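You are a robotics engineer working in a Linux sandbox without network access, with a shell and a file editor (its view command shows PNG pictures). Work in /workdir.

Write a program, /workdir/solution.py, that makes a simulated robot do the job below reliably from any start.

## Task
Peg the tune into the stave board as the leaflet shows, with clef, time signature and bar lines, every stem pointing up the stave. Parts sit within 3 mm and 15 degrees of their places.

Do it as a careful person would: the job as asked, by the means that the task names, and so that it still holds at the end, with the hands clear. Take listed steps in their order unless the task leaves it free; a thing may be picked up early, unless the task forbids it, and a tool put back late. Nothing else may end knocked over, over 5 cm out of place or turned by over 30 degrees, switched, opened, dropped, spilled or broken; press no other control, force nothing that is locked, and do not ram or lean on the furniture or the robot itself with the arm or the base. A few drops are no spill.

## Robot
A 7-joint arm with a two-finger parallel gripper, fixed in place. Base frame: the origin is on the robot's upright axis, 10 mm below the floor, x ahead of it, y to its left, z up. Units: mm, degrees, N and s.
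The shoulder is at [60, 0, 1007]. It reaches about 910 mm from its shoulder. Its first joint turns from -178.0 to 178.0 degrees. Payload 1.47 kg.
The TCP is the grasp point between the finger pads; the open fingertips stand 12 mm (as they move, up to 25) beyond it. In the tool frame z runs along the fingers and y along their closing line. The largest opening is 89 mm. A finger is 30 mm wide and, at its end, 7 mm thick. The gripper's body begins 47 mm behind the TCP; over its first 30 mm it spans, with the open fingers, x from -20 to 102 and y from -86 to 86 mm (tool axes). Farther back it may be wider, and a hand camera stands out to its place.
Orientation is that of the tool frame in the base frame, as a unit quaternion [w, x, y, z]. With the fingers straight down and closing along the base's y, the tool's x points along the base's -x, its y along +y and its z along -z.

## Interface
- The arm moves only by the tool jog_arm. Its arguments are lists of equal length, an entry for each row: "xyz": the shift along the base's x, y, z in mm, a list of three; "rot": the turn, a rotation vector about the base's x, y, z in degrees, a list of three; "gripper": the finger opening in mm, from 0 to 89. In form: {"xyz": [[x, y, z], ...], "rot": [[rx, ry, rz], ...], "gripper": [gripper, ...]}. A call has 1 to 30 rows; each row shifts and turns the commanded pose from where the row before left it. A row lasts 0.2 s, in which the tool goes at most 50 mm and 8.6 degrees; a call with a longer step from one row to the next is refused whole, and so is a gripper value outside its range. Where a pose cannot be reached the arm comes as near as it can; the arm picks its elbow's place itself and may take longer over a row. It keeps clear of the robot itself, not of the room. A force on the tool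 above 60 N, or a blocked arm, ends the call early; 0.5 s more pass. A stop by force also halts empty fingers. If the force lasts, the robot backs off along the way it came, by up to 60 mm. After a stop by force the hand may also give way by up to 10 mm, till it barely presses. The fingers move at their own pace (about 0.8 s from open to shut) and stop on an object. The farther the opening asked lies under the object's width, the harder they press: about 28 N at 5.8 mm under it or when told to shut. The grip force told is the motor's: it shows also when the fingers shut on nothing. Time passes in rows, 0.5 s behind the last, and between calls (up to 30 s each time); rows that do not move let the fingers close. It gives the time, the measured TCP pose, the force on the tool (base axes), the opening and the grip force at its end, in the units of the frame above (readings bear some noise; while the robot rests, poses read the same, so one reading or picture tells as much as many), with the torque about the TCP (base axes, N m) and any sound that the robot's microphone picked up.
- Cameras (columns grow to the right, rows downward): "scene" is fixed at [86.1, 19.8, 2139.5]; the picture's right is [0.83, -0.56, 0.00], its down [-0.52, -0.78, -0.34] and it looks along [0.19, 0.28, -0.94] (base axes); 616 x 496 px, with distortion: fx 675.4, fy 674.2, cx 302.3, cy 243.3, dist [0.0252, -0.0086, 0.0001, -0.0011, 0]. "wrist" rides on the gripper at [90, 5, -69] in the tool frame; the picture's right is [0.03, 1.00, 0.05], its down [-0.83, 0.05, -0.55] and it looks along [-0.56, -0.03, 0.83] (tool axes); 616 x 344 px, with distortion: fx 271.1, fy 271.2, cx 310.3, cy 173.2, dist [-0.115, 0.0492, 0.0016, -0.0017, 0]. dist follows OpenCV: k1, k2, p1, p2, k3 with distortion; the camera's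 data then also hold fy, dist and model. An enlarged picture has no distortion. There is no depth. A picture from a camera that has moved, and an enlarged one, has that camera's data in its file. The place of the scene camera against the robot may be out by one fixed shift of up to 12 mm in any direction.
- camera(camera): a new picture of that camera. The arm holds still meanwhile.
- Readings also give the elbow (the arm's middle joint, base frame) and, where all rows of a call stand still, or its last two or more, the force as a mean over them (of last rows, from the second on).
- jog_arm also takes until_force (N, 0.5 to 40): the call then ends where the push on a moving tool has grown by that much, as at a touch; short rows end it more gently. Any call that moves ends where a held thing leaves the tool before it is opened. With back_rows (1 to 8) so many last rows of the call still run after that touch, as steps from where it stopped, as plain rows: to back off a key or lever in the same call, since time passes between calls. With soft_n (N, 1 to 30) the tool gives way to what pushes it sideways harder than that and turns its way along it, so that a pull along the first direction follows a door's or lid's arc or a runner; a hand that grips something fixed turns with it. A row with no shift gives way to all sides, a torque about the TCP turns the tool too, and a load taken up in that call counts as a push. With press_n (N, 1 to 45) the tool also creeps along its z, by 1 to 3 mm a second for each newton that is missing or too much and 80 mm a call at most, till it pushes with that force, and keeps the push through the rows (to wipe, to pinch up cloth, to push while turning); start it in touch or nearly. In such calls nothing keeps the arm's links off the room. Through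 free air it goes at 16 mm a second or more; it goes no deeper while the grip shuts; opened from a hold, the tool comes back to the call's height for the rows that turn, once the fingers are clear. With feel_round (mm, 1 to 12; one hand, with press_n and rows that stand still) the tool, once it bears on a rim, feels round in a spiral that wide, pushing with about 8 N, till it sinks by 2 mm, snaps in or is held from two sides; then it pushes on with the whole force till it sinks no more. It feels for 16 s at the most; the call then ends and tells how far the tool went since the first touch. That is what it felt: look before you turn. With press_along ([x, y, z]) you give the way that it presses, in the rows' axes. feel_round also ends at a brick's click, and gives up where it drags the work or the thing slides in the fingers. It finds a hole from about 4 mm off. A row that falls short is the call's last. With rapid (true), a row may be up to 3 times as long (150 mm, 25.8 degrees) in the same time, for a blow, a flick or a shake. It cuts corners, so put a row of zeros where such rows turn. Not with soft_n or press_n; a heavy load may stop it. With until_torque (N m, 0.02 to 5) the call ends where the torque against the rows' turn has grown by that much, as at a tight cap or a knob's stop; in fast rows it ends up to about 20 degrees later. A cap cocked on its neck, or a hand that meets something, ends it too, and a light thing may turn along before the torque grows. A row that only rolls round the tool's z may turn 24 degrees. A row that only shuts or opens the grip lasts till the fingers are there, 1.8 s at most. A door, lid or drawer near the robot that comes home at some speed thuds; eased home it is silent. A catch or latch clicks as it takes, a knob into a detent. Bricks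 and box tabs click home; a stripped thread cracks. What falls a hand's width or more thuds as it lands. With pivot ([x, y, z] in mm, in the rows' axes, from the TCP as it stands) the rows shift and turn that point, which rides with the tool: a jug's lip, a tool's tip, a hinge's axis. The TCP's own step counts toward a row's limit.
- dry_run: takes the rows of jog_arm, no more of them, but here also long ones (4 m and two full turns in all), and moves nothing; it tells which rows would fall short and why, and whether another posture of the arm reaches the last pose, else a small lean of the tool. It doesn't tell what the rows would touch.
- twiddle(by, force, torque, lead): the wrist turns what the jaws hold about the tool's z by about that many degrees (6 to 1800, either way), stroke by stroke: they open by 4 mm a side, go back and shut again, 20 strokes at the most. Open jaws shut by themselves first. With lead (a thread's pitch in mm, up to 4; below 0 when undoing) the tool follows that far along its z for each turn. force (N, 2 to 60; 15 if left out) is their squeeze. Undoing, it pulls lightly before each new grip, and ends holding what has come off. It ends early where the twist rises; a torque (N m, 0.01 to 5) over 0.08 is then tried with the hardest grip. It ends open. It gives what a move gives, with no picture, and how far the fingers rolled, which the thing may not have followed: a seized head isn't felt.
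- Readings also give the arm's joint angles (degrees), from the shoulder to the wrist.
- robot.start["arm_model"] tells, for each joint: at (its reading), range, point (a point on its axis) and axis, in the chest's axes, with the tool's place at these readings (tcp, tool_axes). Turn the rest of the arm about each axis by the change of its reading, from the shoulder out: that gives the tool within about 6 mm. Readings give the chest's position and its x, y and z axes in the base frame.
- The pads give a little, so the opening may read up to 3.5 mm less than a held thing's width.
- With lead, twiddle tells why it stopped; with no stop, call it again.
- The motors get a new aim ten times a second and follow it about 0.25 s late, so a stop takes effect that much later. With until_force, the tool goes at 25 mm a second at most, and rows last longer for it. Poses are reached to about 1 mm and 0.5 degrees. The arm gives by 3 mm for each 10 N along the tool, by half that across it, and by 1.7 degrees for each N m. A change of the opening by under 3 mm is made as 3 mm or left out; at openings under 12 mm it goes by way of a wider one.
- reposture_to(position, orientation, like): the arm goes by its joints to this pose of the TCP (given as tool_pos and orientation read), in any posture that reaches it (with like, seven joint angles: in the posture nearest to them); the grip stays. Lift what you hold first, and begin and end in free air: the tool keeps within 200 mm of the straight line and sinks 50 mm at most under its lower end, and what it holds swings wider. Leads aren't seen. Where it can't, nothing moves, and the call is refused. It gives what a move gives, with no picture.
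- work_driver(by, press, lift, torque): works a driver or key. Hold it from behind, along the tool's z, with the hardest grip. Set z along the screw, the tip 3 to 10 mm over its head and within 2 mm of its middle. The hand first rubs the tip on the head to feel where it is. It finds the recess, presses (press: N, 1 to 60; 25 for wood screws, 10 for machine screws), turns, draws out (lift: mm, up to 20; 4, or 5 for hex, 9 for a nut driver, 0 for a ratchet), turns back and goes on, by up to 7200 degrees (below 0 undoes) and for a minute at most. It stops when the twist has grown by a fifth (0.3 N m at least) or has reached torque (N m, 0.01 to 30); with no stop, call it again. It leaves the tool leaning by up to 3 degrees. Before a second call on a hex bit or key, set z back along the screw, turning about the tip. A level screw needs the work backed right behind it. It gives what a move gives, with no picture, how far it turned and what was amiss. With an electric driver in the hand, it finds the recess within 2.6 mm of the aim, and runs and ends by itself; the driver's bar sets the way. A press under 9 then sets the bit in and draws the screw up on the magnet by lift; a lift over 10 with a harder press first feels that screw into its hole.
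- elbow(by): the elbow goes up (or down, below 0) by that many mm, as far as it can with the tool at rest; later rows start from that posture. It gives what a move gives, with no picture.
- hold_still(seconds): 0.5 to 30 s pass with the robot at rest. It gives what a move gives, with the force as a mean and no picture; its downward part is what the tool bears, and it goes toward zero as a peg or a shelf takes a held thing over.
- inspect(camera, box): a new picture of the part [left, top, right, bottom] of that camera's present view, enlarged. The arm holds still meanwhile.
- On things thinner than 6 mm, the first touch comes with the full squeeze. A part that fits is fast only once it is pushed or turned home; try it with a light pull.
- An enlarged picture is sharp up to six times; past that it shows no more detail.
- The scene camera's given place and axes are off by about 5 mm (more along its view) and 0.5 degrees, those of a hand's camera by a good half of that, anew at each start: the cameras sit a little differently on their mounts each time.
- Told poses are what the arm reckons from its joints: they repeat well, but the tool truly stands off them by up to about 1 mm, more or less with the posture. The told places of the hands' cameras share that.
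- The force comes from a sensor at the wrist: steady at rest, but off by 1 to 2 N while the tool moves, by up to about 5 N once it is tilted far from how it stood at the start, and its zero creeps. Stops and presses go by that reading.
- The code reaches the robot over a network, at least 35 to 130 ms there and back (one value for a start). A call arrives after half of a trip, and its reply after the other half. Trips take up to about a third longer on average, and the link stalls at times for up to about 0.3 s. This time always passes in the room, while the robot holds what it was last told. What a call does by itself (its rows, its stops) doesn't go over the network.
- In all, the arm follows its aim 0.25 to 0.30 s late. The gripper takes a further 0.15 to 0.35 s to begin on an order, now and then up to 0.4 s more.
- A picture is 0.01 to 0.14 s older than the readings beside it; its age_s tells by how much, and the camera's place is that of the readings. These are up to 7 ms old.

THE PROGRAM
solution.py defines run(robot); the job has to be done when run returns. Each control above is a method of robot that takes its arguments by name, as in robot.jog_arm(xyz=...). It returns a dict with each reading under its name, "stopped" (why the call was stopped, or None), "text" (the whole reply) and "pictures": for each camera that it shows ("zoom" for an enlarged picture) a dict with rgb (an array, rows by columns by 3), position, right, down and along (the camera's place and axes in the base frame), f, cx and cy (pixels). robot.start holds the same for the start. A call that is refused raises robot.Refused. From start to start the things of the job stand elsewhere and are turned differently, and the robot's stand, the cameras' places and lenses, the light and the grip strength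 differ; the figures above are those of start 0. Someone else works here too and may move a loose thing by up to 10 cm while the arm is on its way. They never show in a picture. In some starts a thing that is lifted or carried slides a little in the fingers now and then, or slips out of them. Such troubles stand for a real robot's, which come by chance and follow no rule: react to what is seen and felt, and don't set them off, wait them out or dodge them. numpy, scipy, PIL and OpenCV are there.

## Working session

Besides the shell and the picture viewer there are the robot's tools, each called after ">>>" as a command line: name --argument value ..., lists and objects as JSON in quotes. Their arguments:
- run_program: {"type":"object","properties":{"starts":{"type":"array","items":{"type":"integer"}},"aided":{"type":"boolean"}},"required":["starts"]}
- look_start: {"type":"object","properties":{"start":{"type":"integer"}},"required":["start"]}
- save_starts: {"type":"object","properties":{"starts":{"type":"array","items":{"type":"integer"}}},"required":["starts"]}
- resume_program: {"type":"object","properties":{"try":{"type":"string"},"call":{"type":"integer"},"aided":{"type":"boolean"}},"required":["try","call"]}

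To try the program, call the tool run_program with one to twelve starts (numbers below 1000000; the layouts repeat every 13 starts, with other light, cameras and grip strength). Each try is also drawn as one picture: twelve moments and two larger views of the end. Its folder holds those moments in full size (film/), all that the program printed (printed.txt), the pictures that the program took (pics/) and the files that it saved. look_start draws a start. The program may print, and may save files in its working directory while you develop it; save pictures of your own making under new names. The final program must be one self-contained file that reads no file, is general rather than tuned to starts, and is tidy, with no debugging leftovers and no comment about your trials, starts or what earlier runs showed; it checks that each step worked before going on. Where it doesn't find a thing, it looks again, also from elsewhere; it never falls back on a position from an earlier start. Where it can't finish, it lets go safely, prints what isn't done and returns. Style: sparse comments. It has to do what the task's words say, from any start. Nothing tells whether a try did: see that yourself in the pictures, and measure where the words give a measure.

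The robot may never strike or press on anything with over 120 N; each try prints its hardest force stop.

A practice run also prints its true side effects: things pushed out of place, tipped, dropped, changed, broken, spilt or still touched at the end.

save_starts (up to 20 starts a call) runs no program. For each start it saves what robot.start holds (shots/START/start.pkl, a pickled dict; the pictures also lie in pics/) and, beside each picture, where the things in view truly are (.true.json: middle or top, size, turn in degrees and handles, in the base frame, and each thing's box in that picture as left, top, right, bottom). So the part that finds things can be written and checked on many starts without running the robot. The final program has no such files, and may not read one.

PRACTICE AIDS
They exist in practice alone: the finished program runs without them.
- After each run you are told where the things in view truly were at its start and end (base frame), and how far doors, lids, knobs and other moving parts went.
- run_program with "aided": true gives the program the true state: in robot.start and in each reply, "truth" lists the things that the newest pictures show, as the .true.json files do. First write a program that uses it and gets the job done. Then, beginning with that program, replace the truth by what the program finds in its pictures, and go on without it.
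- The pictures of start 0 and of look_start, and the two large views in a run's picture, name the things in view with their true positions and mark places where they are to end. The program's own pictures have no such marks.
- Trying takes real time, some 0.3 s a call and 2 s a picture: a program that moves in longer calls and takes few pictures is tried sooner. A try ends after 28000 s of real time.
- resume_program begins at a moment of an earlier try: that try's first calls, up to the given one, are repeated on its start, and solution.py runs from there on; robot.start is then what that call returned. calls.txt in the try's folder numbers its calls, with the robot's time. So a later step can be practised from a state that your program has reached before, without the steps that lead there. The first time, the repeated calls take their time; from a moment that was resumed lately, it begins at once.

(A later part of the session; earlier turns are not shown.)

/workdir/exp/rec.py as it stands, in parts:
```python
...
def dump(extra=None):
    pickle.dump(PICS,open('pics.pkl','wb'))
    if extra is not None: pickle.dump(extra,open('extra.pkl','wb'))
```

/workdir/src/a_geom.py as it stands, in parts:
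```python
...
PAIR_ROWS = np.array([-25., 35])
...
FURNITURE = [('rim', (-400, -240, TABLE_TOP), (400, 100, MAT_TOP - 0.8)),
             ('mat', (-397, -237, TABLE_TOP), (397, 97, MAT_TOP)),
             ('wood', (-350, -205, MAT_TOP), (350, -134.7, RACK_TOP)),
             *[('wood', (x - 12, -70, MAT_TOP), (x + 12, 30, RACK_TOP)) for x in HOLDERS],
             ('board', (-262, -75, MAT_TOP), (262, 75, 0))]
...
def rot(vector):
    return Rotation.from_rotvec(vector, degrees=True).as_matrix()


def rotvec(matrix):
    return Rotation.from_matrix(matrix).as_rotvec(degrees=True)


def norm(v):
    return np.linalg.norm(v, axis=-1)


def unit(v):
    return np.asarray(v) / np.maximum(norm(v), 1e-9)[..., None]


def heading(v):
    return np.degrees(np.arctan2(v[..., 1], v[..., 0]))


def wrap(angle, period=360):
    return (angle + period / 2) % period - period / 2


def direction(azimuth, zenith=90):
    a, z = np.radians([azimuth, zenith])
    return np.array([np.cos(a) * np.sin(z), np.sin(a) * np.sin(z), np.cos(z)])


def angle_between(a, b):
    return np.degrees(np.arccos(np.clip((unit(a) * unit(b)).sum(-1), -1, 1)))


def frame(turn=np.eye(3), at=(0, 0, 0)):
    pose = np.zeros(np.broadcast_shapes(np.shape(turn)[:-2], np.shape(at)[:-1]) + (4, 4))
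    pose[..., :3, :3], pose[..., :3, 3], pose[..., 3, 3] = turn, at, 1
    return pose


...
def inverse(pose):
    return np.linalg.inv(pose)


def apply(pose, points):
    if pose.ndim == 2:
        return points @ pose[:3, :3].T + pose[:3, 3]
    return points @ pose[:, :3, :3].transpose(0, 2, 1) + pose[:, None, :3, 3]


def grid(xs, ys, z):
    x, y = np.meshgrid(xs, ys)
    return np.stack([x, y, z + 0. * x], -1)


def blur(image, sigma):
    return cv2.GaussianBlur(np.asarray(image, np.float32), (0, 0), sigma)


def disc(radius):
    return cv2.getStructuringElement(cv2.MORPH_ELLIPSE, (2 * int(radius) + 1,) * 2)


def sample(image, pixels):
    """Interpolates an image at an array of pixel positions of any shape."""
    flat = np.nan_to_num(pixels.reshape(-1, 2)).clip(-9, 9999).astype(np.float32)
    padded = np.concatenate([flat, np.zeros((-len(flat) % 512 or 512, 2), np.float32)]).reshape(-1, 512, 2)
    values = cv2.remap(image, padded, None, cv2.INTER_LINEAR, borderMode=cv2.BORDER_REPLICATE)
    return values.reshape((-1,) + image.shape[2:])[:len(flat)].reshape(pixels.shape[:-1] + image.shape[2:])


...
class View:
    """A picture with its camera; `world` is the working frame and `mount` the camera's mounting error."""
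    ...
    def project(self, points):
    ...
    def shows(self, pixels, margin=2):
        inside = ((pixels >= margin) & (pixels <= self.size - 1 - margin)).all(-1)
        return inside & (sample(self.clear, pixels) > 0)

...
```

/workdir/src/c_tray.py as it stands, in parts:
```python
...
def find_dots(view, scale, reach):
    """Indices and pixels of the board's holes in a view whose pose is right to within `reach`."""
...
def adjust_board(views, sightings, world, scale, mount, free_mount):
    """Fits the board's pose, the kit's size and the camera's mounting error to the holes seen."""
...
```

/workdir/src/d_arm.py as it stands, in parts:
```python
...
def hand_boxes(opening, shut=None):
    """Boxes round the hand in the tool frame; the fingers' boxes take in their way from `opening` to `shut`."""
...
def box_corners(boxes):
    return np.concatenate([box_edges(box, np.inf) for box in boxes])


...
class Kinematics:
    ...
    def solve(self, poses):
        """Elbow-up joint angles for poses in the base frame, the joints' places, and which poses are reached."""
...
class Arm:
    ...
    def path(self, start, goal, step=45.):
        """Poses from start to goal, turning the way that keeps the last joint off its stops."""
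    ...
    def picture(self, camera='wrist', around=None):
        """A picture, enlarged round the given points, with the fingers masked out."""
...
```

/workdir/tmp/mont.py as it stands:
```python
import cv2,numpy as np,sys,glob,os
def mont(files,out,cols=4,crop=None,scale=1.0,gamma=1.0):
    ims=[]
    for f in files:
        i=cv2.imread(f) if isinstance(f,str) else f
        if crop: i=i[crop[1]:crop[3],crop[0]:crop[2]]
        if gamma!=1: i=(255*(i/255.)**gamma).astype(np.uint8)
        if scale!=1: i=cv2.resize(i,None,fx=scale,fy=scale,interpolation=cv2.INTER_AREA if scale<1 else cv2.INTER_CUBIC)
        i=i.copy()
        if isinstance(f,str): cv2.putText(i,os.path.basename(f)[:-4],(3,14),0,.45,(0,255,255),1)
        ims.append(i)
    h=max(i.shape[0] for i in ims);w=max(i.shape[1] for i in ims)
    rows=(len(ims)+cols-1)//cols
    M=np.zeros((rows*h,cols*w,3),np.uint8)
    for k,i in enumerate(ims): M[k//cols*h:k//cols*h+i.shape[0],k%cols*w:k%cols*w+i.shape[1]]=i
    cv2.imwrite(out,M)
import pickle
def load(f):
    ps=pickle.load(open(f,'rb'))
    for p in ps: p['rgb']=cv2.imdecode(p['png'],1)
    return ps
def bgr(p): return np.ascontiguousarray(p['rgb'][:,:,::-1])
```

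View /workdir/tmp/m1.png

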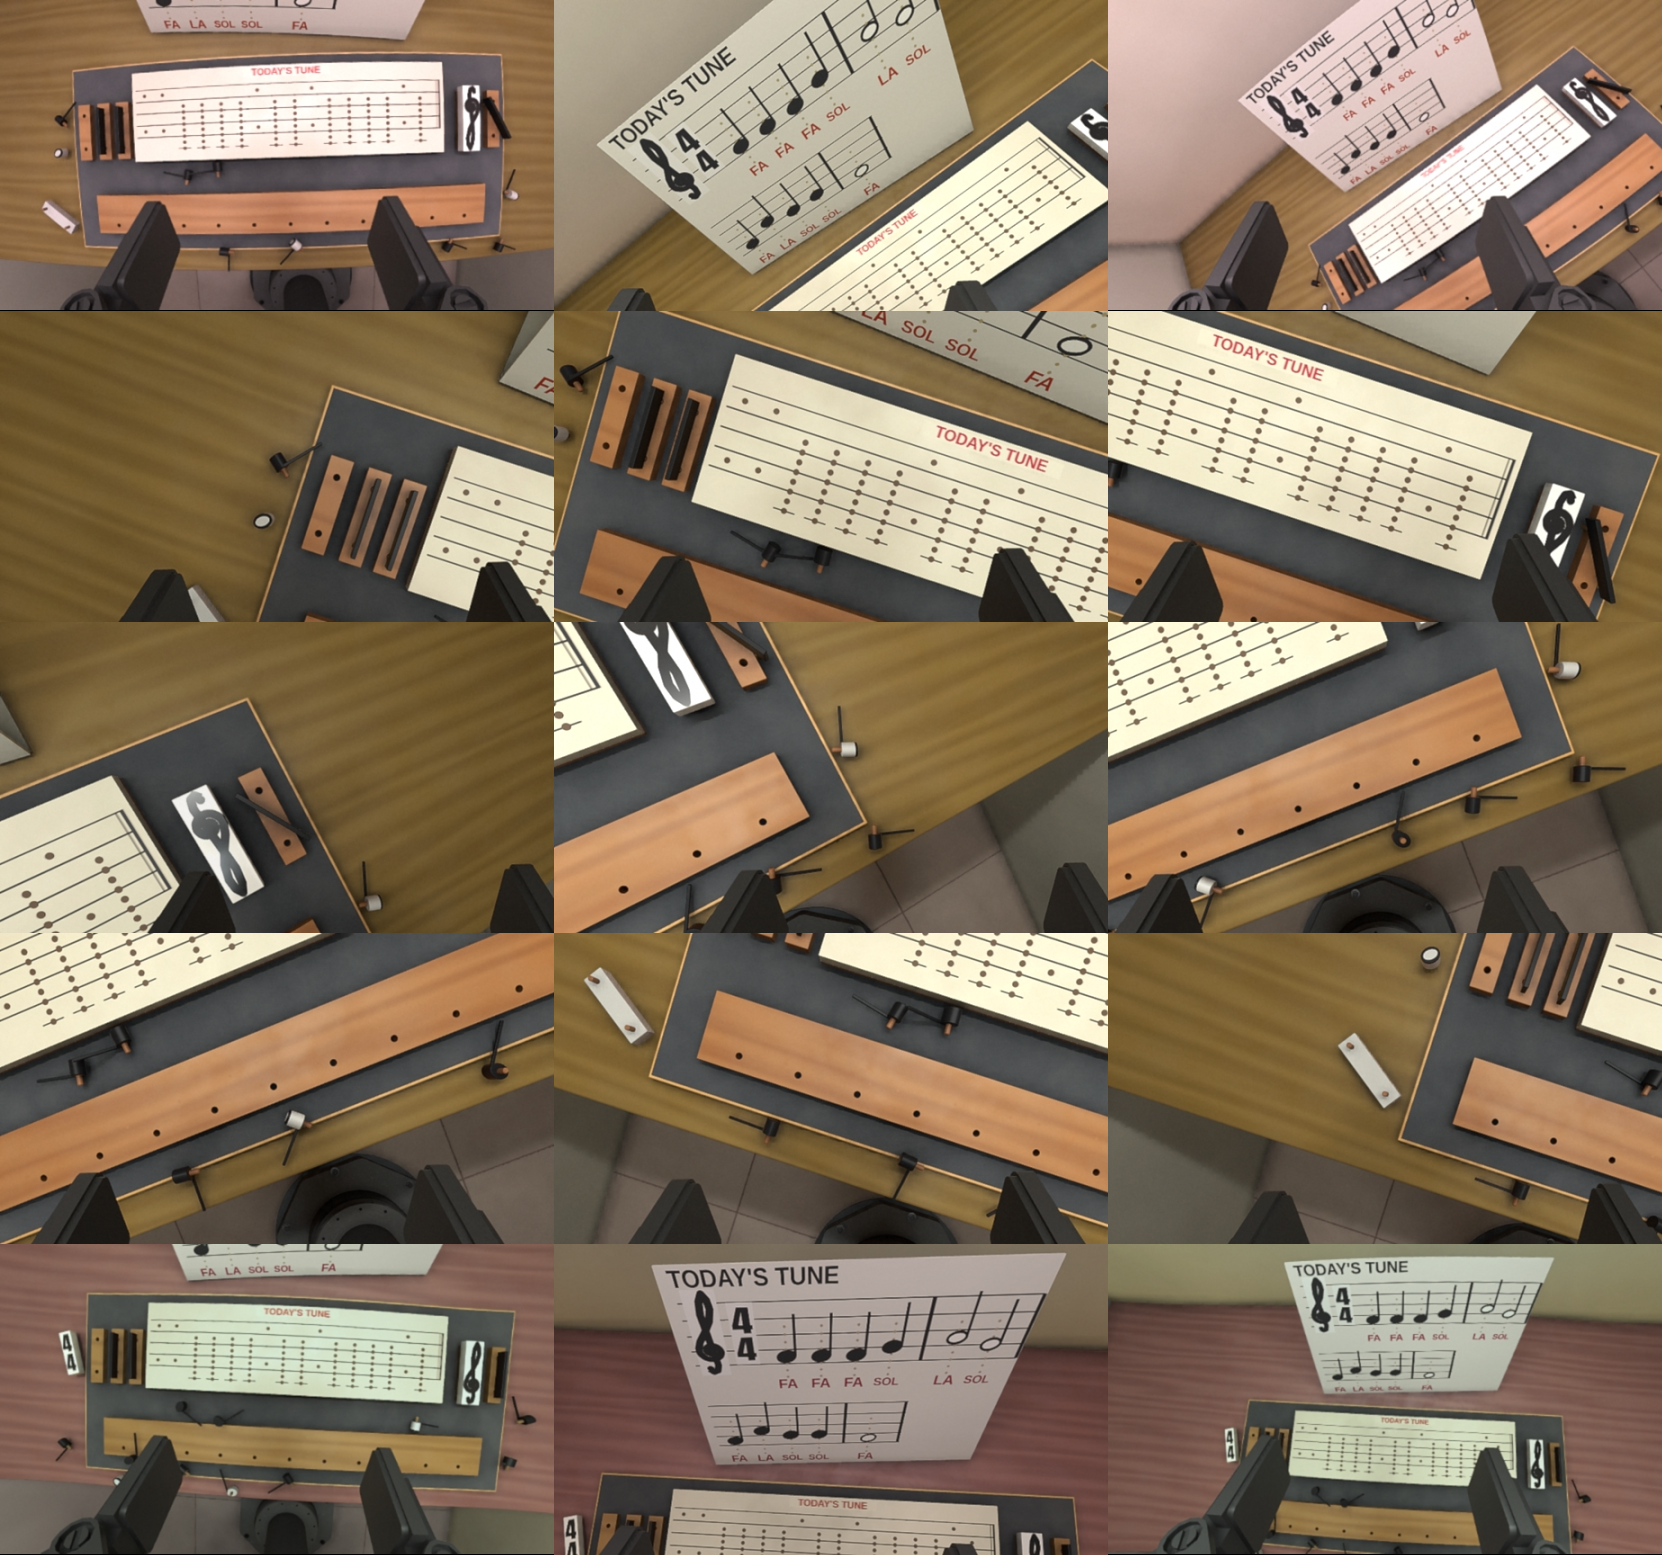

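```bash
cd /workdir && cat > src/b_shapes.py <<'EOF'


# ---------------------------------------------------------------- the parts' shapes

PEG, PEG_RADIUS = 9., 3.
HEAD_RADII, HEAD_SLANT, HEAD_HEIGHT = np.array([9.5, 7.5]), 20., 17.
STEM = ((6.5, 0, 0), (9.3, 48, 3))
BLOCKS = {'clef': (32, 110, 15), 'time': (22, 80, 15), 'bar': (5, 82, 17)}
NOTES = ('quarter', 'half', 'whole')


class Prism:
    """A convex upright prism, with points along its edges and on its faces."""

    def __init__(self, outline, bottom, top, tone):
        self.tone = tone
        corners = np.column_stack([outline, np.zeros(len(outline))])
        sides = np.roll(corners, -1, 0) - corners
        outward = unit(np.cross(sides, Z))
        self.vertices = np.concatenate([corners + bottom * Z, corners + top * Z])
        self.normals = np.concatenate([outward, [-Z, Z]])
        self.offsets = np.concatenate([(outward * corners).sum(1), [-bottom, top]])
        lines = []
        for corner, side, face, previous in zip(corners, sides, outward, np.roll(outward, 1, 0)):
            lines += [(corner + bottom * Z, side, face, -Z), (corner + top * Z, side, face, Z),
                      (corner + bottom * Z, (top - bottom) * Z, face, previous)]
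        self.edges = np.array([(start + run * (k + 0.5) / count, unit(run), one, other)
                               for start, run, one, other in lines
                               for count in [max(round(norm(run) / 2.2), 1)] for k in range(count)])

    def blocks(self, points, eye):
        """Whether the prism lies between the points and the eye."""
        room = self.offsets - 0.15 - points @ self.normals.T
        rate = (eye - points) @ self.normals.T
        crossing = room / np.where(np.abs(rate) < 1e-9, 1e-9, rate)
        return np.where(rate < 0, crossing, 0).max(1) < np.where(rate >= 0, crossing, 1).min(1)


def oval(radii, centre=(0, 0), slant=0, count=24):
    angles = np.arange(count) * 2 * np.pi / count
    return np.column_stack([np.cos(angles), np.sin(angles)]) * radii @ rot(slant * Z)[:2, :2].T + centre


def cuboid(low, high, tone):
    return Prism([(low[0], low[1]), (high[0], low[1]), (high[0], high[1]), (low[0], high[1])], low[2], high[2], tone)


class Shape:
    """A part: z up, y along its stem or its length, the origin in the middle of the face that carries the pegs."""

    def __init__(self, kind, scale):
        self.kind, self.scale = kind, scale
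        if kind in NOTES:
            self.size = np.array([*2 * HEAD_RADII, HEAD_HEIGHT]) * scale
            self.pegs = np.zeros((1, 3))
            self.solids = [Prism(oval(HEAD_RADII * scale, slant=HEAD_SLANT), 0, self.size[2],
                                 'black' if kind == 'quarter' else 'white')]
            if kind != 'whole':
                self.solids.append(cuboid(*np.array(STEM) * scale, 'black'))
        else:
            self.size = np.array(BLOCKS[kind]) * scale
            self.pegs = np.outer(PAIR_ROWS - PAIR_ROWS.mean(), Y) * scale
            self.solids = [cuboid(self.size * (-0.5, -0.5, 0), self.size * (0.5, 0.5, 1),
                                  'black' if kind == 'bar' else 'white')]
        self.peg_length = PEG * scale
        self.solids += [Prism(oval(PEG_RADIUS * scale, peg[:2], count=12), -self.peg_length, 0, 'wood')
                        for peg in self.pegs]
        self.middle = self.size[2] / 2 * Z
        self.vertices = np.concatenate([solid.vertices for solid in self.solids])
        self.points, self.tangents, *self.faces = np.concatenate([s.edges for s in self.solids]).transpose(1, 0, 2)
        self.owner = np.concatenate([[index] * len(solid.edges) for index, solid in enumerate(self.solids)])
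        self.sharp = (self.faces[0] * self.faces[1]).sum(1) < 0.5

    def outline(self, eyes):
        """Which edge points lie on a solid's outline, and which on a crease in sight, for eyes in the part's frame."""
        one, other = [eyes @ face.T > (self.points * face).sum(1) for face in self.faces]
        return one ^ other, one & other & self.sharp

    def resting_turns(self, unusual=False):
        """The ways in which the part may lie."""
        def turns(step, pitches, rolls, full=360):
            angles = [(yaw, pitch, roll) for pitch in pitches for roll in rolls
                      for yaw in np.arange(0, full, step / max(np.cos(np.radians(pitch)), 0.4))]
            return Rotation.from_euler('ZXY', angles, degrees=True).as_matrix()

        if self.kind == 'whole':
            return np.concatenate([turns(15, [0], [0, 180], 180), turns(10, [0], [60, 90, 110]),
                                   turns(10, [0], [60, 90, 110]) @ rot(70 * Z)])
        if self.kind in BLOCKS:
            rolls = range(0, 360, 20) if unusual else (0, -25, 25, -90, 90, 180)
            return turns(4, (-16, -8, 0, 8, 16), rolls, 180)
        if unusual:
            return turns(5, range(-45, 80, 8), (-150, -120, -60, -30, 0, 30, 60, 120, 150, 180))
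        return np.concatenate([turns(5, range(-35, 90, 6), (-93, 93)), turns(5, (-18, -11, -4, 3), (0, -12, 12)),
                               turns(5, (-10, 0, 10), [180])])
EOF
cat > src/c_fit.py <<'EOF'


# ---------------------------------------------------------------- fitting parts to pictures

class Edges:
    """The colour gradients of a view, and the scale of their noise."""

    def __init__(self, view):
        self.view = view
        smooth = blur(view.log, 0.9)
        self.dx, self.dy = (cv2.Scharr(smooth, -1, *order, scale=1 / 32) for order in ((1, 0), (0, 1)))
        size = np.sqrt((self.dx ** 2 + self.dy ** 2).mean(2))
        floor = cv2.resize(ndimage.percentile_filter(size[::4, ::4], 35, 15), tuple(view.size))
        self.noise = np.clip(3.5 * floor, 0.006, 0.03) ** 2

    def across(self, pixels, normals):
        """Squared gradient along the normals, and how surely there is an edge of that direction."""
        dx, dy = sample(self.dx, pixels), sample(self.dy, pixels)
        power = ((dx * normals[..., :1] + dy * normals[..., 1:]) ** 2).mean(-1)
        whole = (dx ** 2 + dy ** 2).mean(-1) + 1e-12
        return power, power / (power + sample(self.noise, pixels)) * (power / whole) ** 4


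def visible_edges(shape, pose, view, screens):
    """Indices and weights of the edge points that the view shows."""
    eye = apply(inverse(pose), view.eye)
    outline, crease = shape.outline(eye)
    index = np.flatnonzero(outline | crease)
    points = apply(pose, shape.points[index])
    seen = view.shows(view.project(points))
    for solid in shape.solids:
        seen &= ~solid.blocks(shape.points[index], eye)
    for solid, place in screens:
        seen &= ~solid.blocks(apply(place, points), apply(place, view.eye))
    return index[seen], np.where(outline[index[seen]], 1, 0.3)


def edge_misses(shape, pose, edges, index, reach):
    """For edge points: the signed distance in mm to the picture's edge, the belief in it, and its direction."""
    view = edges.view
    points = apply(pose, shape.points[index])
    outward = unit(np.cross(shape.tangents[index] @ pose[:3, :3].T, points - view.eye))
    pixels = view.project(points)
    along = unit(view.project(points + 0.1 * shape.tangents[index] @ pose[:3, :3].T) - pixels)
    normals = along[:, ::-1] * (1, -1)
    gain = ((view.project(points + outward) - pixels) * normals).sum(1)
    step = 0.7 / np.abs(gain).mean()
    count = int(2.2 * reach / step) + 2
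    offsets = np.arange(-count, count + 1) * step
    power, belief = edges.across(pixels[:, None] + np.outer(gain, offsets)[..., None] * normals[:, None],
                                 normals[:, None])
    before, here, after = np.sqrt([power[:, :-2], power[:, 1:-1], power[:, 2:]])
    place = offsets[1:-1] + step * 0.5 * (before - after) / np.minimum(before + after - 2 * here, -1e-9)
    belief = belief[:, 1:-1] * ((here >= before) & (here > after))
    best = (belief * here ** 0.3 * np.exp(-0.5 * (offsets[1:-1] / reach) ** 2)).argmax(1)
    rows = np.arange(len(index))
    return np.clip(place[rows, best], -9, 9), belief[rows, best], outward


def refine_pose(shape, pose, pictures, screens=(), reaches=(2.5, 2, 1.5, 1, 1, 0.7, 0.5, 0.4), prior=None):
    """Pulls the part's edges onto the pictures'. A prior is a pose with a 6x6 stiffness (shift, turn)."""
    for reach in reaches:
        middle = apply(pose, shape.middle)
        normal, pull = np.diag([0.1] * 3 + [10.] * 3), np.zeros(6)
        for edges in pictures:
            index, weight = visible_edges(shape, pose, edges.view, screens)
            if len(index) < 5:
                continue
            miss, belief, outward = edge_misses(shape, pose, edges, index, reach)
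            weight = weight * belief / (1 + (miss / reach) ** 2) ** 2
            effect = np.hstack([outward, np.cross(apply(pose, shape.points[index]) - middle, outward)])
            normal += effect.T * weight @ effect
            pull += effect.T @ (weight * miss)
        if prior is not None:
            expected, stiffness = prior
            normal += stiffness
            pull += stiffness @ np.concatenate([apply(expected, shape.middle) - middle,
                                                np.radians(rotvec(expected[:3, :3] @ pose[:3, :3].T))])
        step = np.linalg.solve(normal, pull)
        turn = rot(np.degrees(step[3:]))
        pose = frame(turn, middle + step[:3] - turn @ middle) @ pose
    return pose


def agreement(shape, pose, pictures, screens=()):
    """The share of the part's outline that the pictures confirm, and the outline's length per picture."""
    hits = total = 1e-9
    for edges in pictures:
        index, weight = visible_edges(shape, pose, edges.view, screens)
        if len(index) >= 5:
            miss, belief, _ = edge_misses(shape, pose, edges, index, 0.4)
            hits += (weight * belief * np.exp(-0.5 * (miss / 0.45) ** 2)).sum()
            total += weight.sum()
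    return hits / (total + 3), total / len(pictures)


def rough_poses(shape, pictures, near, spread, unusual=False, count=10):
    """Searches all resting turns and all places round `near` for the best overlaps of outline and edges."""
    cell, bins, half, taken = 1.25, 12, 96, 56
    turns = shape.resting_turns(unusual)
    across = np.arange(-spread, spread + 0.1, 1.6 if spread < 15 else 2.5)
    places = np.concatenate([grid(across, across, z).reshape(-1, 3) for z in np.arange(-14, 15, 2.8)])
    places = near + places[norm(places[:, :2]) <= spread + 1]
    points = (shape.points - shape.middle).astype(np.float32)
    shuffle = np.random.default_rng(0).random(len(points))
    scores = np.zeros((len(turns), len(places)), np.uint16)
    for edges in pictures:
        view = edges.view
        ahead = unit(near - view.eye)
        right = unit(np.cross(view.pose[:3, 1], ahead))
        axes = np.array([right, np.cross(ahead, right)])
        fine = (np.arange(-3 * half, 3 * half + 3) - 1) * cell / 3
        pixels = view.project(near + grid(fine, fine, 0)[..., :2] @ axes)
        known = view.shows(pixels)
        maps = []
        for angle in np.arange(bins) * 180 / bins:
            along = unit(view.project(near + direction(angle)[:2] @ axes) - view.project(near))
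            belief = np.where(known, edges.across(pixels, along[::-1] * (1, -1))[1], 0.2).astype(np.float32)
            maps.append(blur(cv2.dilate(blur(belief, 0.8), disc(2)), 1.8)[1::3, 1::3] * 255)
        spots = np.round((places - near) @ axes.T / cell).astype(int)
        low, extent = spots.min(0), np.ptp(spots, axis=0) + 1
        windows = np.lib.stride_tricks.sliding_window_view(np.array(maps, np.uint8), extent[::-1], (1, 2))
        for first in range(0, len(turns), 200):
            batch = turns[first:first + 200]
            outline = shape.outline((view.eye - near) @ batch + shape.middle)[0]
            order = np.argsort(shuffle - outline, 1)
            order = np.take_along_axis(order, np.arange(taken) % outline.sum(1)[:, None], 1)
            offsets = points[order] @ batch.transpose(0, 2, 1)
            flat = offsets @ axes.T / (1 + offsets @ ahead / norm(near - view.eye))[..., None]
            corner = np.clip(np.round(flat / cell).astype(int) + half + low, 0, 2 * half + 1 - extent)
            slope = heading(shape.tangents[order] @ batch.transpose(0, 2, 1) @ axes.T)
            sums = windows[np.round(slope * bins / 180).astype(int) % bins, corner[..., 1], corner[..., 0]]
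            sums = sums.sum(1, dtype=np.uint16) // len(pictures)
            scores[first:first + 200] += sums[:, spots[:, 1] - low[1], spots[:, 0] - low[0]]
    poses = frame(turns, places[scores.argmax(1)] - turns @ shape.middle)[np.argsort(~scores.max(1))[:600]]
    marks = apply(poses, shape.vertices[::7])
    chosen = []
    while len(poses) and len(chosen) < count:
        chosen.append(poses[0])
        other = norm(marks - marks[0]).max(1) > 9
        poses, marks = poses[other], marks[other]
    return chosen


def fit_part(shape, pictures, near, spread, screens=(), unusual=False):
    """The best pose of the part near a place: (evidence, agreement, pose)."""
    def rated(pose):
        share, length = agreement(shape, pose, pictures, screens)
        return (share - 0.45) * length, share, pose

    tries = [rated(refine_pose(shape, pose, pictures, screens, (2, 1.5, 1, 0.7)))
             for pose in rough_poses(shape, pictures, near, spread, unusual)]
    tries.sort(key=lambda t: -t[0])
    return max((rated(refine_pose(shape, t[2], pictures, screens)) for t in tries[:3]), key=lambda t: t[0])
EOF
cat > tmp/dev.py <<'EOF'
import sys,pickle,os,json,time,glob; sys.path.insert(0,'/workdir/tmp')
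from mont import mont,load,bgr
exec(''.join(open(f).read() for f in sorted(glob.glob('/workdir/src/*.py'))))
np.set_printoptions(suppress=True, precision=2, linewidth=170)
def mkview(p,world=None,mount=None):
    world=p['world'] if world is None else world; mount=p['mount'] if mount is None else mount
    if p['cam']!='wrist': return View(p,world)
    view=View(p,world,mount)
    for box in hand_boxes(p['gap'])[:8]:
        outline=view.project(apply(inverse(world)@p['tool'],box_corners([box+[[-0.8],[0.8]]])))
        cv2.fillConvexPoly(view.clear,cv2.convexHull(outline.clip(-2e4,2e4).astype(np.int32)),0)
    return view
def draw(view,items,gamma=.6,crop=None,k=1):
    im=(255*(view.rgb[...,::-1]/255)**gamma).astype(np.uint8).copy()
    im[cv2.morphologyEx(view.clear,cv2.MORPH_GRADIENT,np.ones((2,2),np.uint8))>0]=(255,100,0)
    im=cv2.resize(im,None,fx=k,fy=k,interpolation=cv2.INTER_CUBIC)
    for (shape,pose),col in zip(items,[(0,255,0),(0,0,255),(255,0,255)]*9):
        i,w=visible_edges(shape,pose,view,())
        for u in view.project(apply(pose,shape.points[i])): cv2.circle(im,tuple(np.round(((u+.5)*k-.5)*16).astype(int)),12,col,-1,cv2.LINE_AA,4)
    if crop:
        shape,pose=items[0]; u=view.project(apply(pose,shape.vertices))*k; c=(u.min(0)+u.max(0))/2
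        im=cv2.getRectSubPix(im,(crop,crop),tuple(map(float,c)))
    return im
KIND={'quarter note':'quarter','half note':'half','whole note':'whole','treble clef':'clef','time signature':'time','bar line':'bar'}
def recal(ps):
    c=[p for p in ps if p['tag'] in('calib',) or p['tag'][0]=='part']; w,s,m=ps[-1]['world'],ps[-1]['scale'],ps[-1]['mount']
    vs=[mkview(p,w,m) for p in c]; sg=[find_dots(v,s,6) for v in vs]
    k=[i for i in range(len(vs)) if len(sg[i][0])>12]
    return adjust_board([vs[i] for i in k],[sg[i] for i in k],w,s,np.eye(4),True)
def compare(shape,pose,world,t):
    P=world@pose; c=apply(P,(shape.vertices.min(0)+shape.vertices.max(0))/2)
    return c-t['centre'],angle_between(P[:3,2],Z)-t['tilt'],wrap(heading(P[:3,0])-t['yaw'],360 if shape.kind in('quarter','half') else 180)
EOF
cat > tmp/t_fit.py <<'EOF'
exec(open('/workdir/tmp/dev.py').read())
out=[];ims=[]
for run in sys.argv[1:]:
    ps=load(f'runs/{run}/pics.pkl'); world,s,mount,err=recal(ps); print(world[:3,3],s,mount[:3,3],rotvec(mount[:3,:3]),err)
    screens=[(cuboid(np.array(lo)*s,np.array(hi)*s,n),np.eye(4)) for n,lo,hi in FURNITURE[1:]]
    for i in range(16):
        q=[p for p in ps if p['tag'][0]=='part' and p['tag'][1]==i]
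        if not q: continue
        t=q[0]['tag'][2]; shape=Shape(KIND[t['name']],s); t0=time.time()
        pics=[Edges(mkview(p,world,mount)) for p in q]
        near=apply(inverse(world),np.array(t['centre']))
        ev,sh,pose=fit_part(shape,pics,near,24 if shape.kind in('quarter','half') else 10,screens)
        print(i,shape.kind,t['tilt'],'ev %.0f share %.2f'%(ev,sh),*[np.round(x,1) for x in compare(shape,pose,world,t)],'%.1fs'%(time.time()-t0))
        out.append((run,i,shape.kind,pose,world,s,mount,sh)); ims.append(draw(pics[0].view,[(shape,pose)],crop=230))
pickle.dump(out,open('tmp/fits.pkl','wb')); mont(ims,'tmp/m1.png',8)
EOF
python3 tmp/t_fit.py 006_start0 006_start3 006_start20
```

```text
[447.46 533.52 758.61] 0.9629426269395953 [2.54 0.01 3.48] [-0.03 -0.24 -0.01] 0.03970146462074809
0 quarter 90 ev 17 share 0.62 [-0.1 -0.1 -0.1] 2.8 -74.3 1.2s
1 whole 0 ev 5 share 0.57 [ 0.4 -1.3  1.6] 0.9 4.8 1.4s
2 time 0 ev 24 share 0.65 [-0.4 -1.3  1.4] 0.7 0.5 1.5s
3 quarter 1 ev 22 share 0.71 [-1.1 -0.9  2.1] 0.4 0.3 1.7s
4 bar 0 ev 26 share 0.69 [-0.2 -0.9  3.5] 2.4 0.3 1.4s
5 quarter 90 ev 9 share 0.54 [-0.6  0.8  1. ] 0.4 -68.7 1.7s
6 bar 0 ev 26 share 0.71 [ 1.7 -0.6  1.7] 1.7 0.1 1.5s
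7 quarter 3 ev 17 share 0.65 [ 1.5 -0.6  1.5] 1.4 -0.1 1.8s
8 half 180 ev 31 share 0.73 [ 2.  -1.   0.1] -0.1 -0.1 1.9s
9 quarter 17 ev 17 share 0.65 [ 2.5 -0.8  0.6] -2.2 1.5 1.8s
10 quarter 90 ev 8 share 0.53 [-0.1  0.5  2.4] 2.0 -106.1 1.9s
11 half 90 ev 2 share 0.48 [-0.8 -0.5 -1.1] 2.8 -17.1 1.8s
12 clef 0 ev 24 share 0.61 [ 0.7 -1.9  0.4] 10.3 0.3 1.6s
13 bar 0 ev 26 share 0.82 [-0.1  0.4 -0.6] 0.1 0.3 1.5s
14 quarter 90 ev 11 share 0.56 [ 0.7 -0.8  2.1] 2.5 -132.7 1.8s
15 quarter 90 ev 12 share 0.57 [-0.1 -0.7  0.1] -0.9 -1.1 1.8s
[559.13  31.46 757.44] 0.9373852548965971 [-0.35 -0.09  0.01] [-0.17  0.16  0.04] 0.04865308288913184
0 quarter 18 ev 16 share 0.64 [0.6 1.  3.8] -1.8 0.7 1.7s
1 half 90 ev 21 share 0.66 [-0.3  1.5  3.3] -1.1 -2.9 1.8s
2 quarter 90 ev 16 share 0.61 [0.7 2.3 3.3] 2.1 -112.4 1.8s
3 whole 0 ev 13 share 0.76 [1.  0.8 3.1] 0.4 -1.3 1.4s
4 time 90 ev 16 share 0.58 [1.  1.1 1.7] -2.0 89.4 1.5s
5 bar 0 ev 27 share 0.71 [1.  2.  3.6] 2.7 0.5 1.5s
6 bar 0 ev 27 share 0.72 [0.8 1.4 4. ] 0.4 0.4 1.5s
7 quarter 97 ev 16 share 0.61 [0.4 1.1 2.2] -1.8 6.0 2.0s
8 quarter 90 ev 6 share 0.51 [0.5 0.1 2.7] 1.9 -146.1 1.9s
9 quarter 90 ev 8 share 0.54 [2.2 1.  2.1] 1.3 -32.7 1.9s
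10 quarter 90 ev 10 share 0.56 [1.9 0.6 2.3] -1.0 159.4 1.9s
11 quarter 90 ev 14 share 0.59 [ 0.4 -0.   2.4] -0.7 160.6 1.9s
12 half 90 ev 16 share 0.64 [0.9 0.1 1.8] -2.2 64.1 1.9s
13 bar 0 ev 12 share 0.57 [1.5 0.7 2.3] 1.6 0.3 1.5s
14 quarter 90 ev 16 share 0.61 [1.3 1.  3.1] 3.0 -94.8 1.9s
15 clef 16 ev 36 share 0.69 [ 0.9 -0.4  1.6] 0.3 0.3 1.6s
[459.82 499.24 741.3 ] 0.9331027494877969 [0.61 1.18 7.92] [-0.41 -0.34  0.24] 0.048624700693750356
0 time 180 ev 31 share 0.65 [-0.4 -0.9 -0.5] -0.1 -0.1 1.5s
1 quarter 90 ev 17 share 0.62 [ 0.3 -0.1  2. ] -1.8 89.7 1.8s
2 whole 0 ev 10 share 0.68 [-0.  -1.3  1. ] 1.7 -1.4 1.4s
3 quarter 90 ev 18 share 0.62 [-0.4 -0.3  0.6] 5.4 36.0 1.9s
4 bar 0 ev 30 share 0.73 [ 0.6 -1.2  2.3] 1.5 -0.3 1.5s
5 bar 0 ev 25 share 0.69 [ 0.3 -0.9  2.1] 1.2 -0.3 1.5s
6 quarter 90 ev 16 share 0.60 [0.4 0.1 0.4] -0.6 131.0 1.8s
7 quarter 91 ev 14 share 0.60 [-1.1  0.1  1.4] 1.6 -10.1 1.9s
8 quarter 90 ev 14 share 0.60 [0.3 0.  0.6] 1.4 3.6 2.0s
9 half 90 ev 20 share 0.65 [-0.4  0.5  0.8] 1.4 -67.7 1.9s
10 quarter 180 ev 16 share 0.59 [-0.4 -0.2 -0.3] -0.3 -0.4 1.9s
11 clef 0 ev 53 share 0.81 [-0.9 -1.   0.7] 0.5 -0.2 1.6s
12 bar 0 ev 11 share 0.57 [-0.7 -0.7  0.7] 1.8 0.3 1.6s
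13 quarter 97 ev 12 share 0.57 [-1.1 -1.3  0.7] -2.6 20.2 2.0s
14 half 90 ev 20 share 0.65 [ 0.1 -1.2  1.5] -3.9 122.7 2.0s
15 quarter 90 ev 16 share 0.61 [-2.1 -0.8  1.5] 1.7 -82.2 2.0s
```

```bash
cd /workdir && cat > tmp/t_show.py <<'EOF'
exec(open('/workdir/tmp/dev.py').read())
fits=pickle.load(open('tmp/fits.pkl','rb')); ims=[]
for run,i in [('006_start0',0),('006_start0',1),('006_start20',14),('006_start3',4),('006_start20',12)]:
    ps=load(f'runs/{run}/pics.pkl')
    _,_,kind,pose,world,s,mount,sh=[f for f in fits if f[:2]==(run,i)][0]
    shape=Shape(kind,s); vs=[mkview(p,world,mount) for p in ps if p['tag'][0]=='part' and p['tag'][1]==i]
    pose=refine_pose(shape,pose,[Edges(v) for v in vs])
    for v in vs[-2:]:
        ims.append(draw(v,[(shape,pose)],crop=380,k=2.2))
mont(ims,'tmp/m1.png',5)
EOF
python3 tmp/t_show.py
```

```text
(no output)
```

View /workdir/tmp/m1.png

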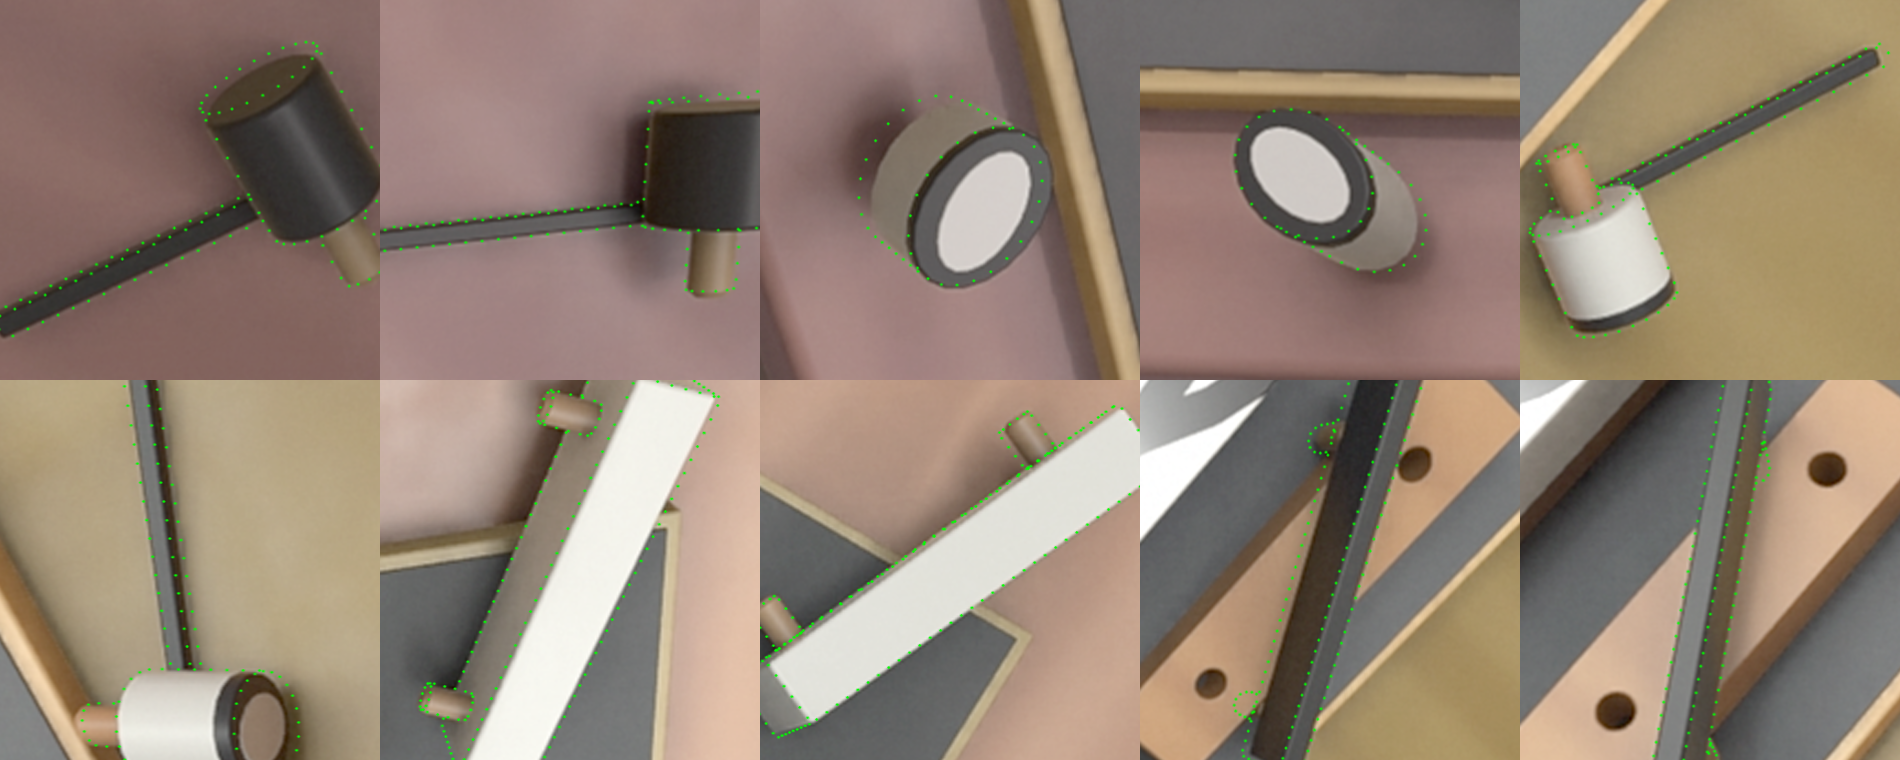

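```bash
cd /workdir && cat > tmp/t_dims.py <<'EOF'
exec(open('/workdir/tmp/dev.py').read())
cv2.setNumThreads(1)
fits=pickle.load(open('tmp/fits.pkl','rb')); which=sys.argv[1]
data=[]
for run in sorted({f[0] for f in fits}):
    ps=load(f'runs/{run}/pics.pkl')
    for _,i,kind,pose,world,s,mount,sh in [f for f in fits if f[0]==run]:
        if (kind in NOTES)!=(which=='n'): continue
        if which=='n' and kind=='quarter' and i%3==2: continue
        screens=[(cuboid(np.array(lo)*s,np.array(hi)*s-[0,0,1],n),np.eye(4)) for n,lo,hi in FURNITURE[2:]] if which!='n' else ()
        data.append([kind,s,pose,[Edges(mkview(p,world,mount)) for p in ps if p['tag'][0]=='part' and p['tag'][1]==i],screens])
def setp(x):
    global PEG,PEG_RADIUS,HEAD_RADII,HEAD_SLANT,HEAD_HEIGHT,STEM,BLOCKS
    PEG,PEG_RADIUS=x[:2]
    if which=='n':
        HEAD_RADII=np.array(x[2:4]);HEAD_SLANT=x[4]*10;HEAD_HEIGHT=x[5];STEM=((x[6]-x[7]/2,0,x[8]-x[9]/2),(x[6]+x[7]/2,x[10],x[8]+x[9]/2))
    else: BLOCKS={'clef':x[2:5],'time':x[5:8],'bar':x[8:11]}
def ev(x,keep=False):
    setp(x); cache={}; tot=[]
    for d in data:
        if tuple(d[:2]) not in cache: cache[tuple(d[:2])]=Shape(*d[:2])
        sh=cache[tuple(d[:2])]; pose=refine_pose(sh,d[2],d[3],d[4],(1.5,1,1,.7,.5,.4) if keep else (.5,))
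        if keep: d[2]=pose
        tot.append(agreement(sh,pose,d[3],d[4])[0])
    if keep: print(np.array(tot))
    return np.mean(tot)
x=np.array([10,2.9,9.5,7.2,2,16,7.9,2.4,1.3,2.4,48] if which=='n' else [10,2.9,32,110,14,22,80,14,4,82,16.])
for step in (.4,.3,.2,.2):
    f0=ev(x,True); f0=ev(x)
    for j in range(len(x)):
        e=np.eye(len(x))[j]*step; a,b=ev(x-e),ev(x+e); den=a+b-2*f0
        x=x+e*(np.clip(.5*(a-b)/den,-1.5,1.5) if den<0 else np.sign(b-a)); f0=ev(x)
    print(x,f0,flush=True)
EOF
export OMP_NUM_THREADS=1; (python3 tmp/t_dims.py n > tmp/dn.txt &  python3 tmp/t_dims.py b > tmp/db.txt; wait); tail -n 4 tmp/dn.txt tmp/db.txt
```

```text
==> tmp/dn.txt <==
[0.77 0.53 0.82 0.76 0.79 0.75 0.65 0.54 0.7  0.75 0.72 0.76 0.72 0.77 0.74 0.67 0.71 0.74 0.74 0.75 0.77 0.74 0.79 0.62 0.68 0.62]
[ 9.57  2.62  9.41  7.23  1.7  15.41  7.63  2.64  1.26  2.56 47.49] 0.7157845288078379
[0.78 0.53 0.82 0.77 0.79 0.73 0.65 0.53 0.71 0.75 0.73 0.76 0.72 0.76 0.73 0.68 0.72 0.74 0.74 0.75 0.75 0.75 0.79 0.63 0.68 0.62]
[ 9.53  2.62  9.42  7.27  1.9  15.4   7.57  2.6   1.06  2.62 47.45] 0.7177634220780782

==> tmp/db.txt <==
[0.8  0.81 0.77 0.71 0.83 0.74 0.79 0.71 0.9  0.73 0.61 0.82 0.82 0.72 0.78]
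[  9.51   2.61  31.94 109.84  13.56  21.49  79.49  13.9    4.6   81.18  15.35] 0.7691981406310745
[0.8  0.81 0.76 0.71 0.84 0.73 0.79 0.71 0.9  0.73 0.61 0.83 0.83 0.72 0.79]
[  9.68   2.54  31.96 109.86  13.52  21.53  79.49  13.73   4.61  81.18  15.31] 0.7700913873182866
```

```bash
cd /workdir && python3 - <<'EOF'
import re
s=open('src/b_shapes.py').read()
s=s.replace("""PEG, PEG_RADIUS = 9., 3.
HEAD_RADII, HEAD_SLANT, HEAD_HEIGHT = np.array([9.5, 7.5]), 20., 17.
STEM = ((6.5, 0, 0), (9.3, 48, 3))
BLOCKS = {'clef': (32, 110, 15), 'time': (22, 80, 15), 'bar': (5, 82, 17)}
""","""PEG, PEG_RADIUS = 10., 2.8
HEAD_RADII, HEAD_SLANT, HEAD_HEIGHT = np.array([9.5, 7.3]), 20., 15.9
STEM = ((6.1, 0, 0), (9.1, 48, 3))
BLOCKS = {'clef': (32, 110, 14), 'time': (22, 80, 14), 'bar': (5, 82, 16)}
BEVEL = 0.2
""")
s=s.replace("""        self.sharp = (self.faces[0] * self.faces[1]).sum(1) < 0.5
""","""        self.sharp = (self.faces[0] * self.faces[1]).sum(1) < 0.5
        self.points = self.points - BEVEL * sum(self.faces) * self.sharp[:, None]
""")
open('src/b_shapes.py','w').write(s)
EOF
sed -i 's/^x=np.array(.*/x=np.array([10,2.8,9.5,7.3,2,15.9,7.6,3,1.5,3,48] if which=="n" else [10,2.8,32,110,14,22,80,14,5,82,16.])/; s/for step in (.4,.3,.2,.2)/for step in (.25,.2,.2)/' tmp/t_dims.py
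export OMP_NUM_THREADS=1; python3 tmp/t_fit.py 006_start0 006_start3 006_start20 > tmp/fit.txt; (python3 tmp/t_dims.py n > tmp/dn.txt &  python3 tmp/t_dims.py b > tmp/db.txt; wait); tail -n 3 tmp/dn.txt tmp/db.txt; cut -c1-70 tmp/fit.txt | head -34
```

```text
==> tmp/dn.txt <==
[ 9.66  2.68  9.32  7.2   2.67 15.58  7.51  3.2   1.65  2.88 48.  ] 0.6889224795452685
[0.74 0.58 0.74 0.76 0.66 0.71 0.38 0.58 0.56 0.74 0.64 0.67 0.77 0.69 0.76 0.65 0.73 0.68 0.74 0.8  0.7  0.66 0.69 0.7  0.77 0.75]
[ 9.55  2.69  9.3   7.19  2.68 15.45  7.67  3.    1.75  2.87 48.  ] 0.6904455047520647

==> tmp/db.txt <==
[  9.83   2.73  32.   110.    14.    22.    80.    13.91   5.12  82.    16.38] 0.11837002828724791
[0.   0.   0.   0.   0.   0.69 0.   0.   0.   0.48 0.53 0.   0.   0.1  0.  ]
[ 10.03   2.7   32.   110.    14.    22.    80.    13.71   5.23  82.    16.08] 0.1210726694485078
[447.46 533.52 758.61] 0.9629426269395953 [2.54 0.01 3.48] [-0.03 -0.2
0 quarter 90 ev 5 share 0.70 [ 0.1 -0.7 -1.6] -0.4 0.2 1.2s
1 whole 0 ev 2 share 0.57 [ 0.6 -1.1  3.6] 2.5 4.1 1.4s
2 time 0 ev -0 share 0.00 [-2.7  0.3  4.1] 26.2 -1.2 1.4s
3 quarter 1 ev 3 share 0.65 [-0.2 -1.5  3. ] 0.4 -1.9 1.8s
4 bar 0 ev -0 share 0.00 [-1.6 -1.2  3.6] 0.0 0.3 1.4s
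5 quarter 90 ev 6 share 0.75 [-0.4  0.2  0.6] 2.8 -87.1 1.9s
6 bar 0 ev -0 share 0.00 [ 0.6 -1.1  0.8] 0.0 -0.7 1.4s
7 quarter 3 ev 4 share 0.71 [ 0.9 -0.7 -0.9] 0.1 -1.7 1.9s
8 half 180 ev 4 share 0.66 [ 2.3 -1.  -0.9] -0.7 -0.5 1.9s
9 quarter 17 ev 4 share 0.74 [ 2.4 -0.   0.7] 0.3 2.7 1.9s
10 quarter 90 ev -0 share 0.00 [ 30.6 -10.4 -20.7] -76.0 -127.4 1.9s
11 half 90 ev 3 share 0.57 [0.9 0.5 3.9] 6.4 -105.0 1.9s
12 clef 0 ev -0 share 0.00 [-0.1 -2.6  4. ] 25.0 0.3 1.5s
13 bar 0 ev -0 share 0.00 [0.5 1.2 0.8] 0.0 0.3 1.4s
14 quarter 90 ev 3 share 0.57 [-0.1 -0.6 -2.8] 2.8 -22.4 1.9s
15 quarter 90 ev 2 share 0.53 [-1.   1.  -1.1] 1.2 2.8 1.9s
[559.13  31.46 757.44] 0.9373852548965971 [-0.35 -0.09  0.01] [-0.17  
0 quarter 18 ev 4 share 0.77 [1.6 0.9 3.4] 0.3 -0.7 1.8s
1 half 90 ev 5 share 0.69 [-0.   1.4  3.8] 0.3 -0.1 1.9s
2 quarter 90 ev 6 share 0.73 [0.9 2.6 1.1] -1.0 5.2 1.9s
3 whole 0 ev 3 share 0.70 [1.2 0.9 0.9] 1.7 -4.7 1.5s
4 time 90 ev 1 share 0.51 [0.6 1.6 2.2] 0.2 8.6 1.5s
5 bar 0 ev -0 share 0.00 [1.2 2.  3.7] 0.0 0.4 1.5s
6 bar 0 ev -0 share 0.00 [2.7 2.1 3.7] 0.0 0.4 1.5s
7 quarter 97 ev 5 share 0.70 [15.  35.8  6.5] -0.3 -138.9 1.8s
8 quarter 90 ev 3 share 0.59 [ 0.8  0.  -0.8] -0.6 3.3 1.9s
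9 quarter 90 ev 5 share 0.67 [1.4 0.1 2.3] 2.6 -33.8 1.9s
10 quarter 90 ev 7 share 0.76 [ 1.2  0.4 -2.1] 1.0 -12.0 1.8s
11 quarter 90 ev 6 share 0.76 [ 0.7 -0.4  1. ] 1.5 -141.5 1.8s
12 half 90 ev 7 share 0.78 [1.5 0.5 4.6] -0.1 174.1 1.8s
13 bar 0 ev -0 share 0.00 [-1.2 -0.6 -1.7] 16.0 3.4 1.4s
14 quarter 90 ev 6 share 0.73 [0.8 0.3 3.4] 2.1 -77.5 1.9s
15 clef 16 ev -0 share 0.00 [ 1.4 -0.5  1. ] -8.0 -2.8 1.5s
```

```bash
cd /workdir && python3 - <<'EOF'
s=open('src/c_fit.py').read()
s=s.replace("""    for solid in shape.solids:
        seen &= ~solid.blocks(shape.points[index], eye)
""","""    for number, solid in enumerate(shape.solids):
        seen &= ~solid.blocks(shape.points[index], eye) | (shape.owner[index] == number)
""")
open('src/c_fit.py','w').write(s)
EOF
export OMP_NUM_THREADS=1; python3 tmp/t_fit.py 006_start0 006_start3 006_start20 > tmp/fit.txt; (python3 tmp/t_dims.py n > tmp/dn.txt &  python3 tmp/t_dims.py b > tmp/db.txt; wait); tail -n 3 tmp/dn.txt tmp/db.txt; cut -c1-70 tmp/fit.txt | head -17
```

```text
==> tmp/dn.txt <==
[ 9.61  2.72  9.48  7.32  1.97 15.83  7.63  3.    1.45  2.97 47.75] 0.7270271749117067
[0.78 0.52 0.83 0.77 0.8  0.75 0.67 0.62 0.71 0.77 0.7  0.77 0.73 0.77 0.75 0.7  0.73 0.74 0.77 0.76 0.79 0.7  0.79 0.62 0.69 0.65]
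[ 9.57  2.72  9.49  7.33  1.94 15.81  7.65  3.03  1.43  2.98 47.71] 0.7243943618991655

==> tmp/db.txt <==
[ 10.08   2.59  32.39 110.26  13.92  22.02  79.92  14.09   5.02  81.58  15.81] 0.7693773374415542
[0.79 0.81 0.76 0.71 0.85 0.72 0.8  0.72 0.89 0.74 0.59 0.83 0.83 0.72 0.78]
[  9.99   2.63  32.4  110.25  13.9   22.01  79.93  14.07   5.06  81.56  15.73] 0.7693101240609505
[447.46 533.52 758.61] 0.9629426269395953 [2.54 0.01 3.48] [-0.03 -0.2
0 quarter 90 ev 32 share 0.78 [-0.1 -1.1  0.2] 0.3 -50.7 1.2s
1 whole 0 ev 3 share 0.53 [ 0.7 -1.   0.7] 5.0 5.6 1.4s
2 time 0 ev 39 share 0.79 [-0.4 -1.2  1.7] 0.4 0.5 1.5s
3 quarter 1 ev 31 share 0.82 [-0.6 -0.8  0.9] 0.7 0.3 1.8s
4 bar 0 ev 34 share 0.77 [-0.3 -0.8  2.1] 0.2 0.4 1.5s
5 quarter 90 ev 21 share 0.66 [-0.4  0.1  0.6] 0.9 -66.3 1.8s
6 bar 0 ev 24 share 0.74 [ 1.8 -0.6 -0.1] 0.2 0.3 1.5s
7 quarter 3 ev 26 share 0.76 [ 1.2 -0.6  0.7] -0.2 -0.4 1.9s
8 half 180 ev 36 share 0.80 [ 1.8 -0.8  1.1] -0.5 0.5 1.9s
9 quarter 17 ev 25 share 0.74 [ 2.2 -0.6  0.5] -0.4 0.7 1.9s
10 quarter 90 ev 21 share 0.67 [-0.7 -0.5  2.5] 0.0 -0.8 1.9s
11 half 90 ev 16 share 0.61 [-0.2 -0.2  1.7] 3.0 -90.7 1.8s
12 clef 0 ev 31 share 0.66 [ 0.2 -1.6  0. ] 0.4 0.3 1.6s
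13 bar 0 ev 42 share 0.85 [ 0.1  0.4 -0. ] 0.7 0.3 1.6s
14 quarter 90 ev 27 share 0.72 [-0.4 -0.6  2.3] 0.8 -97.4 1.9s
15 quarter 90 ev 26 share 0.71 [-1. -1. -0.] -0.2 -0.2 1.9s
```

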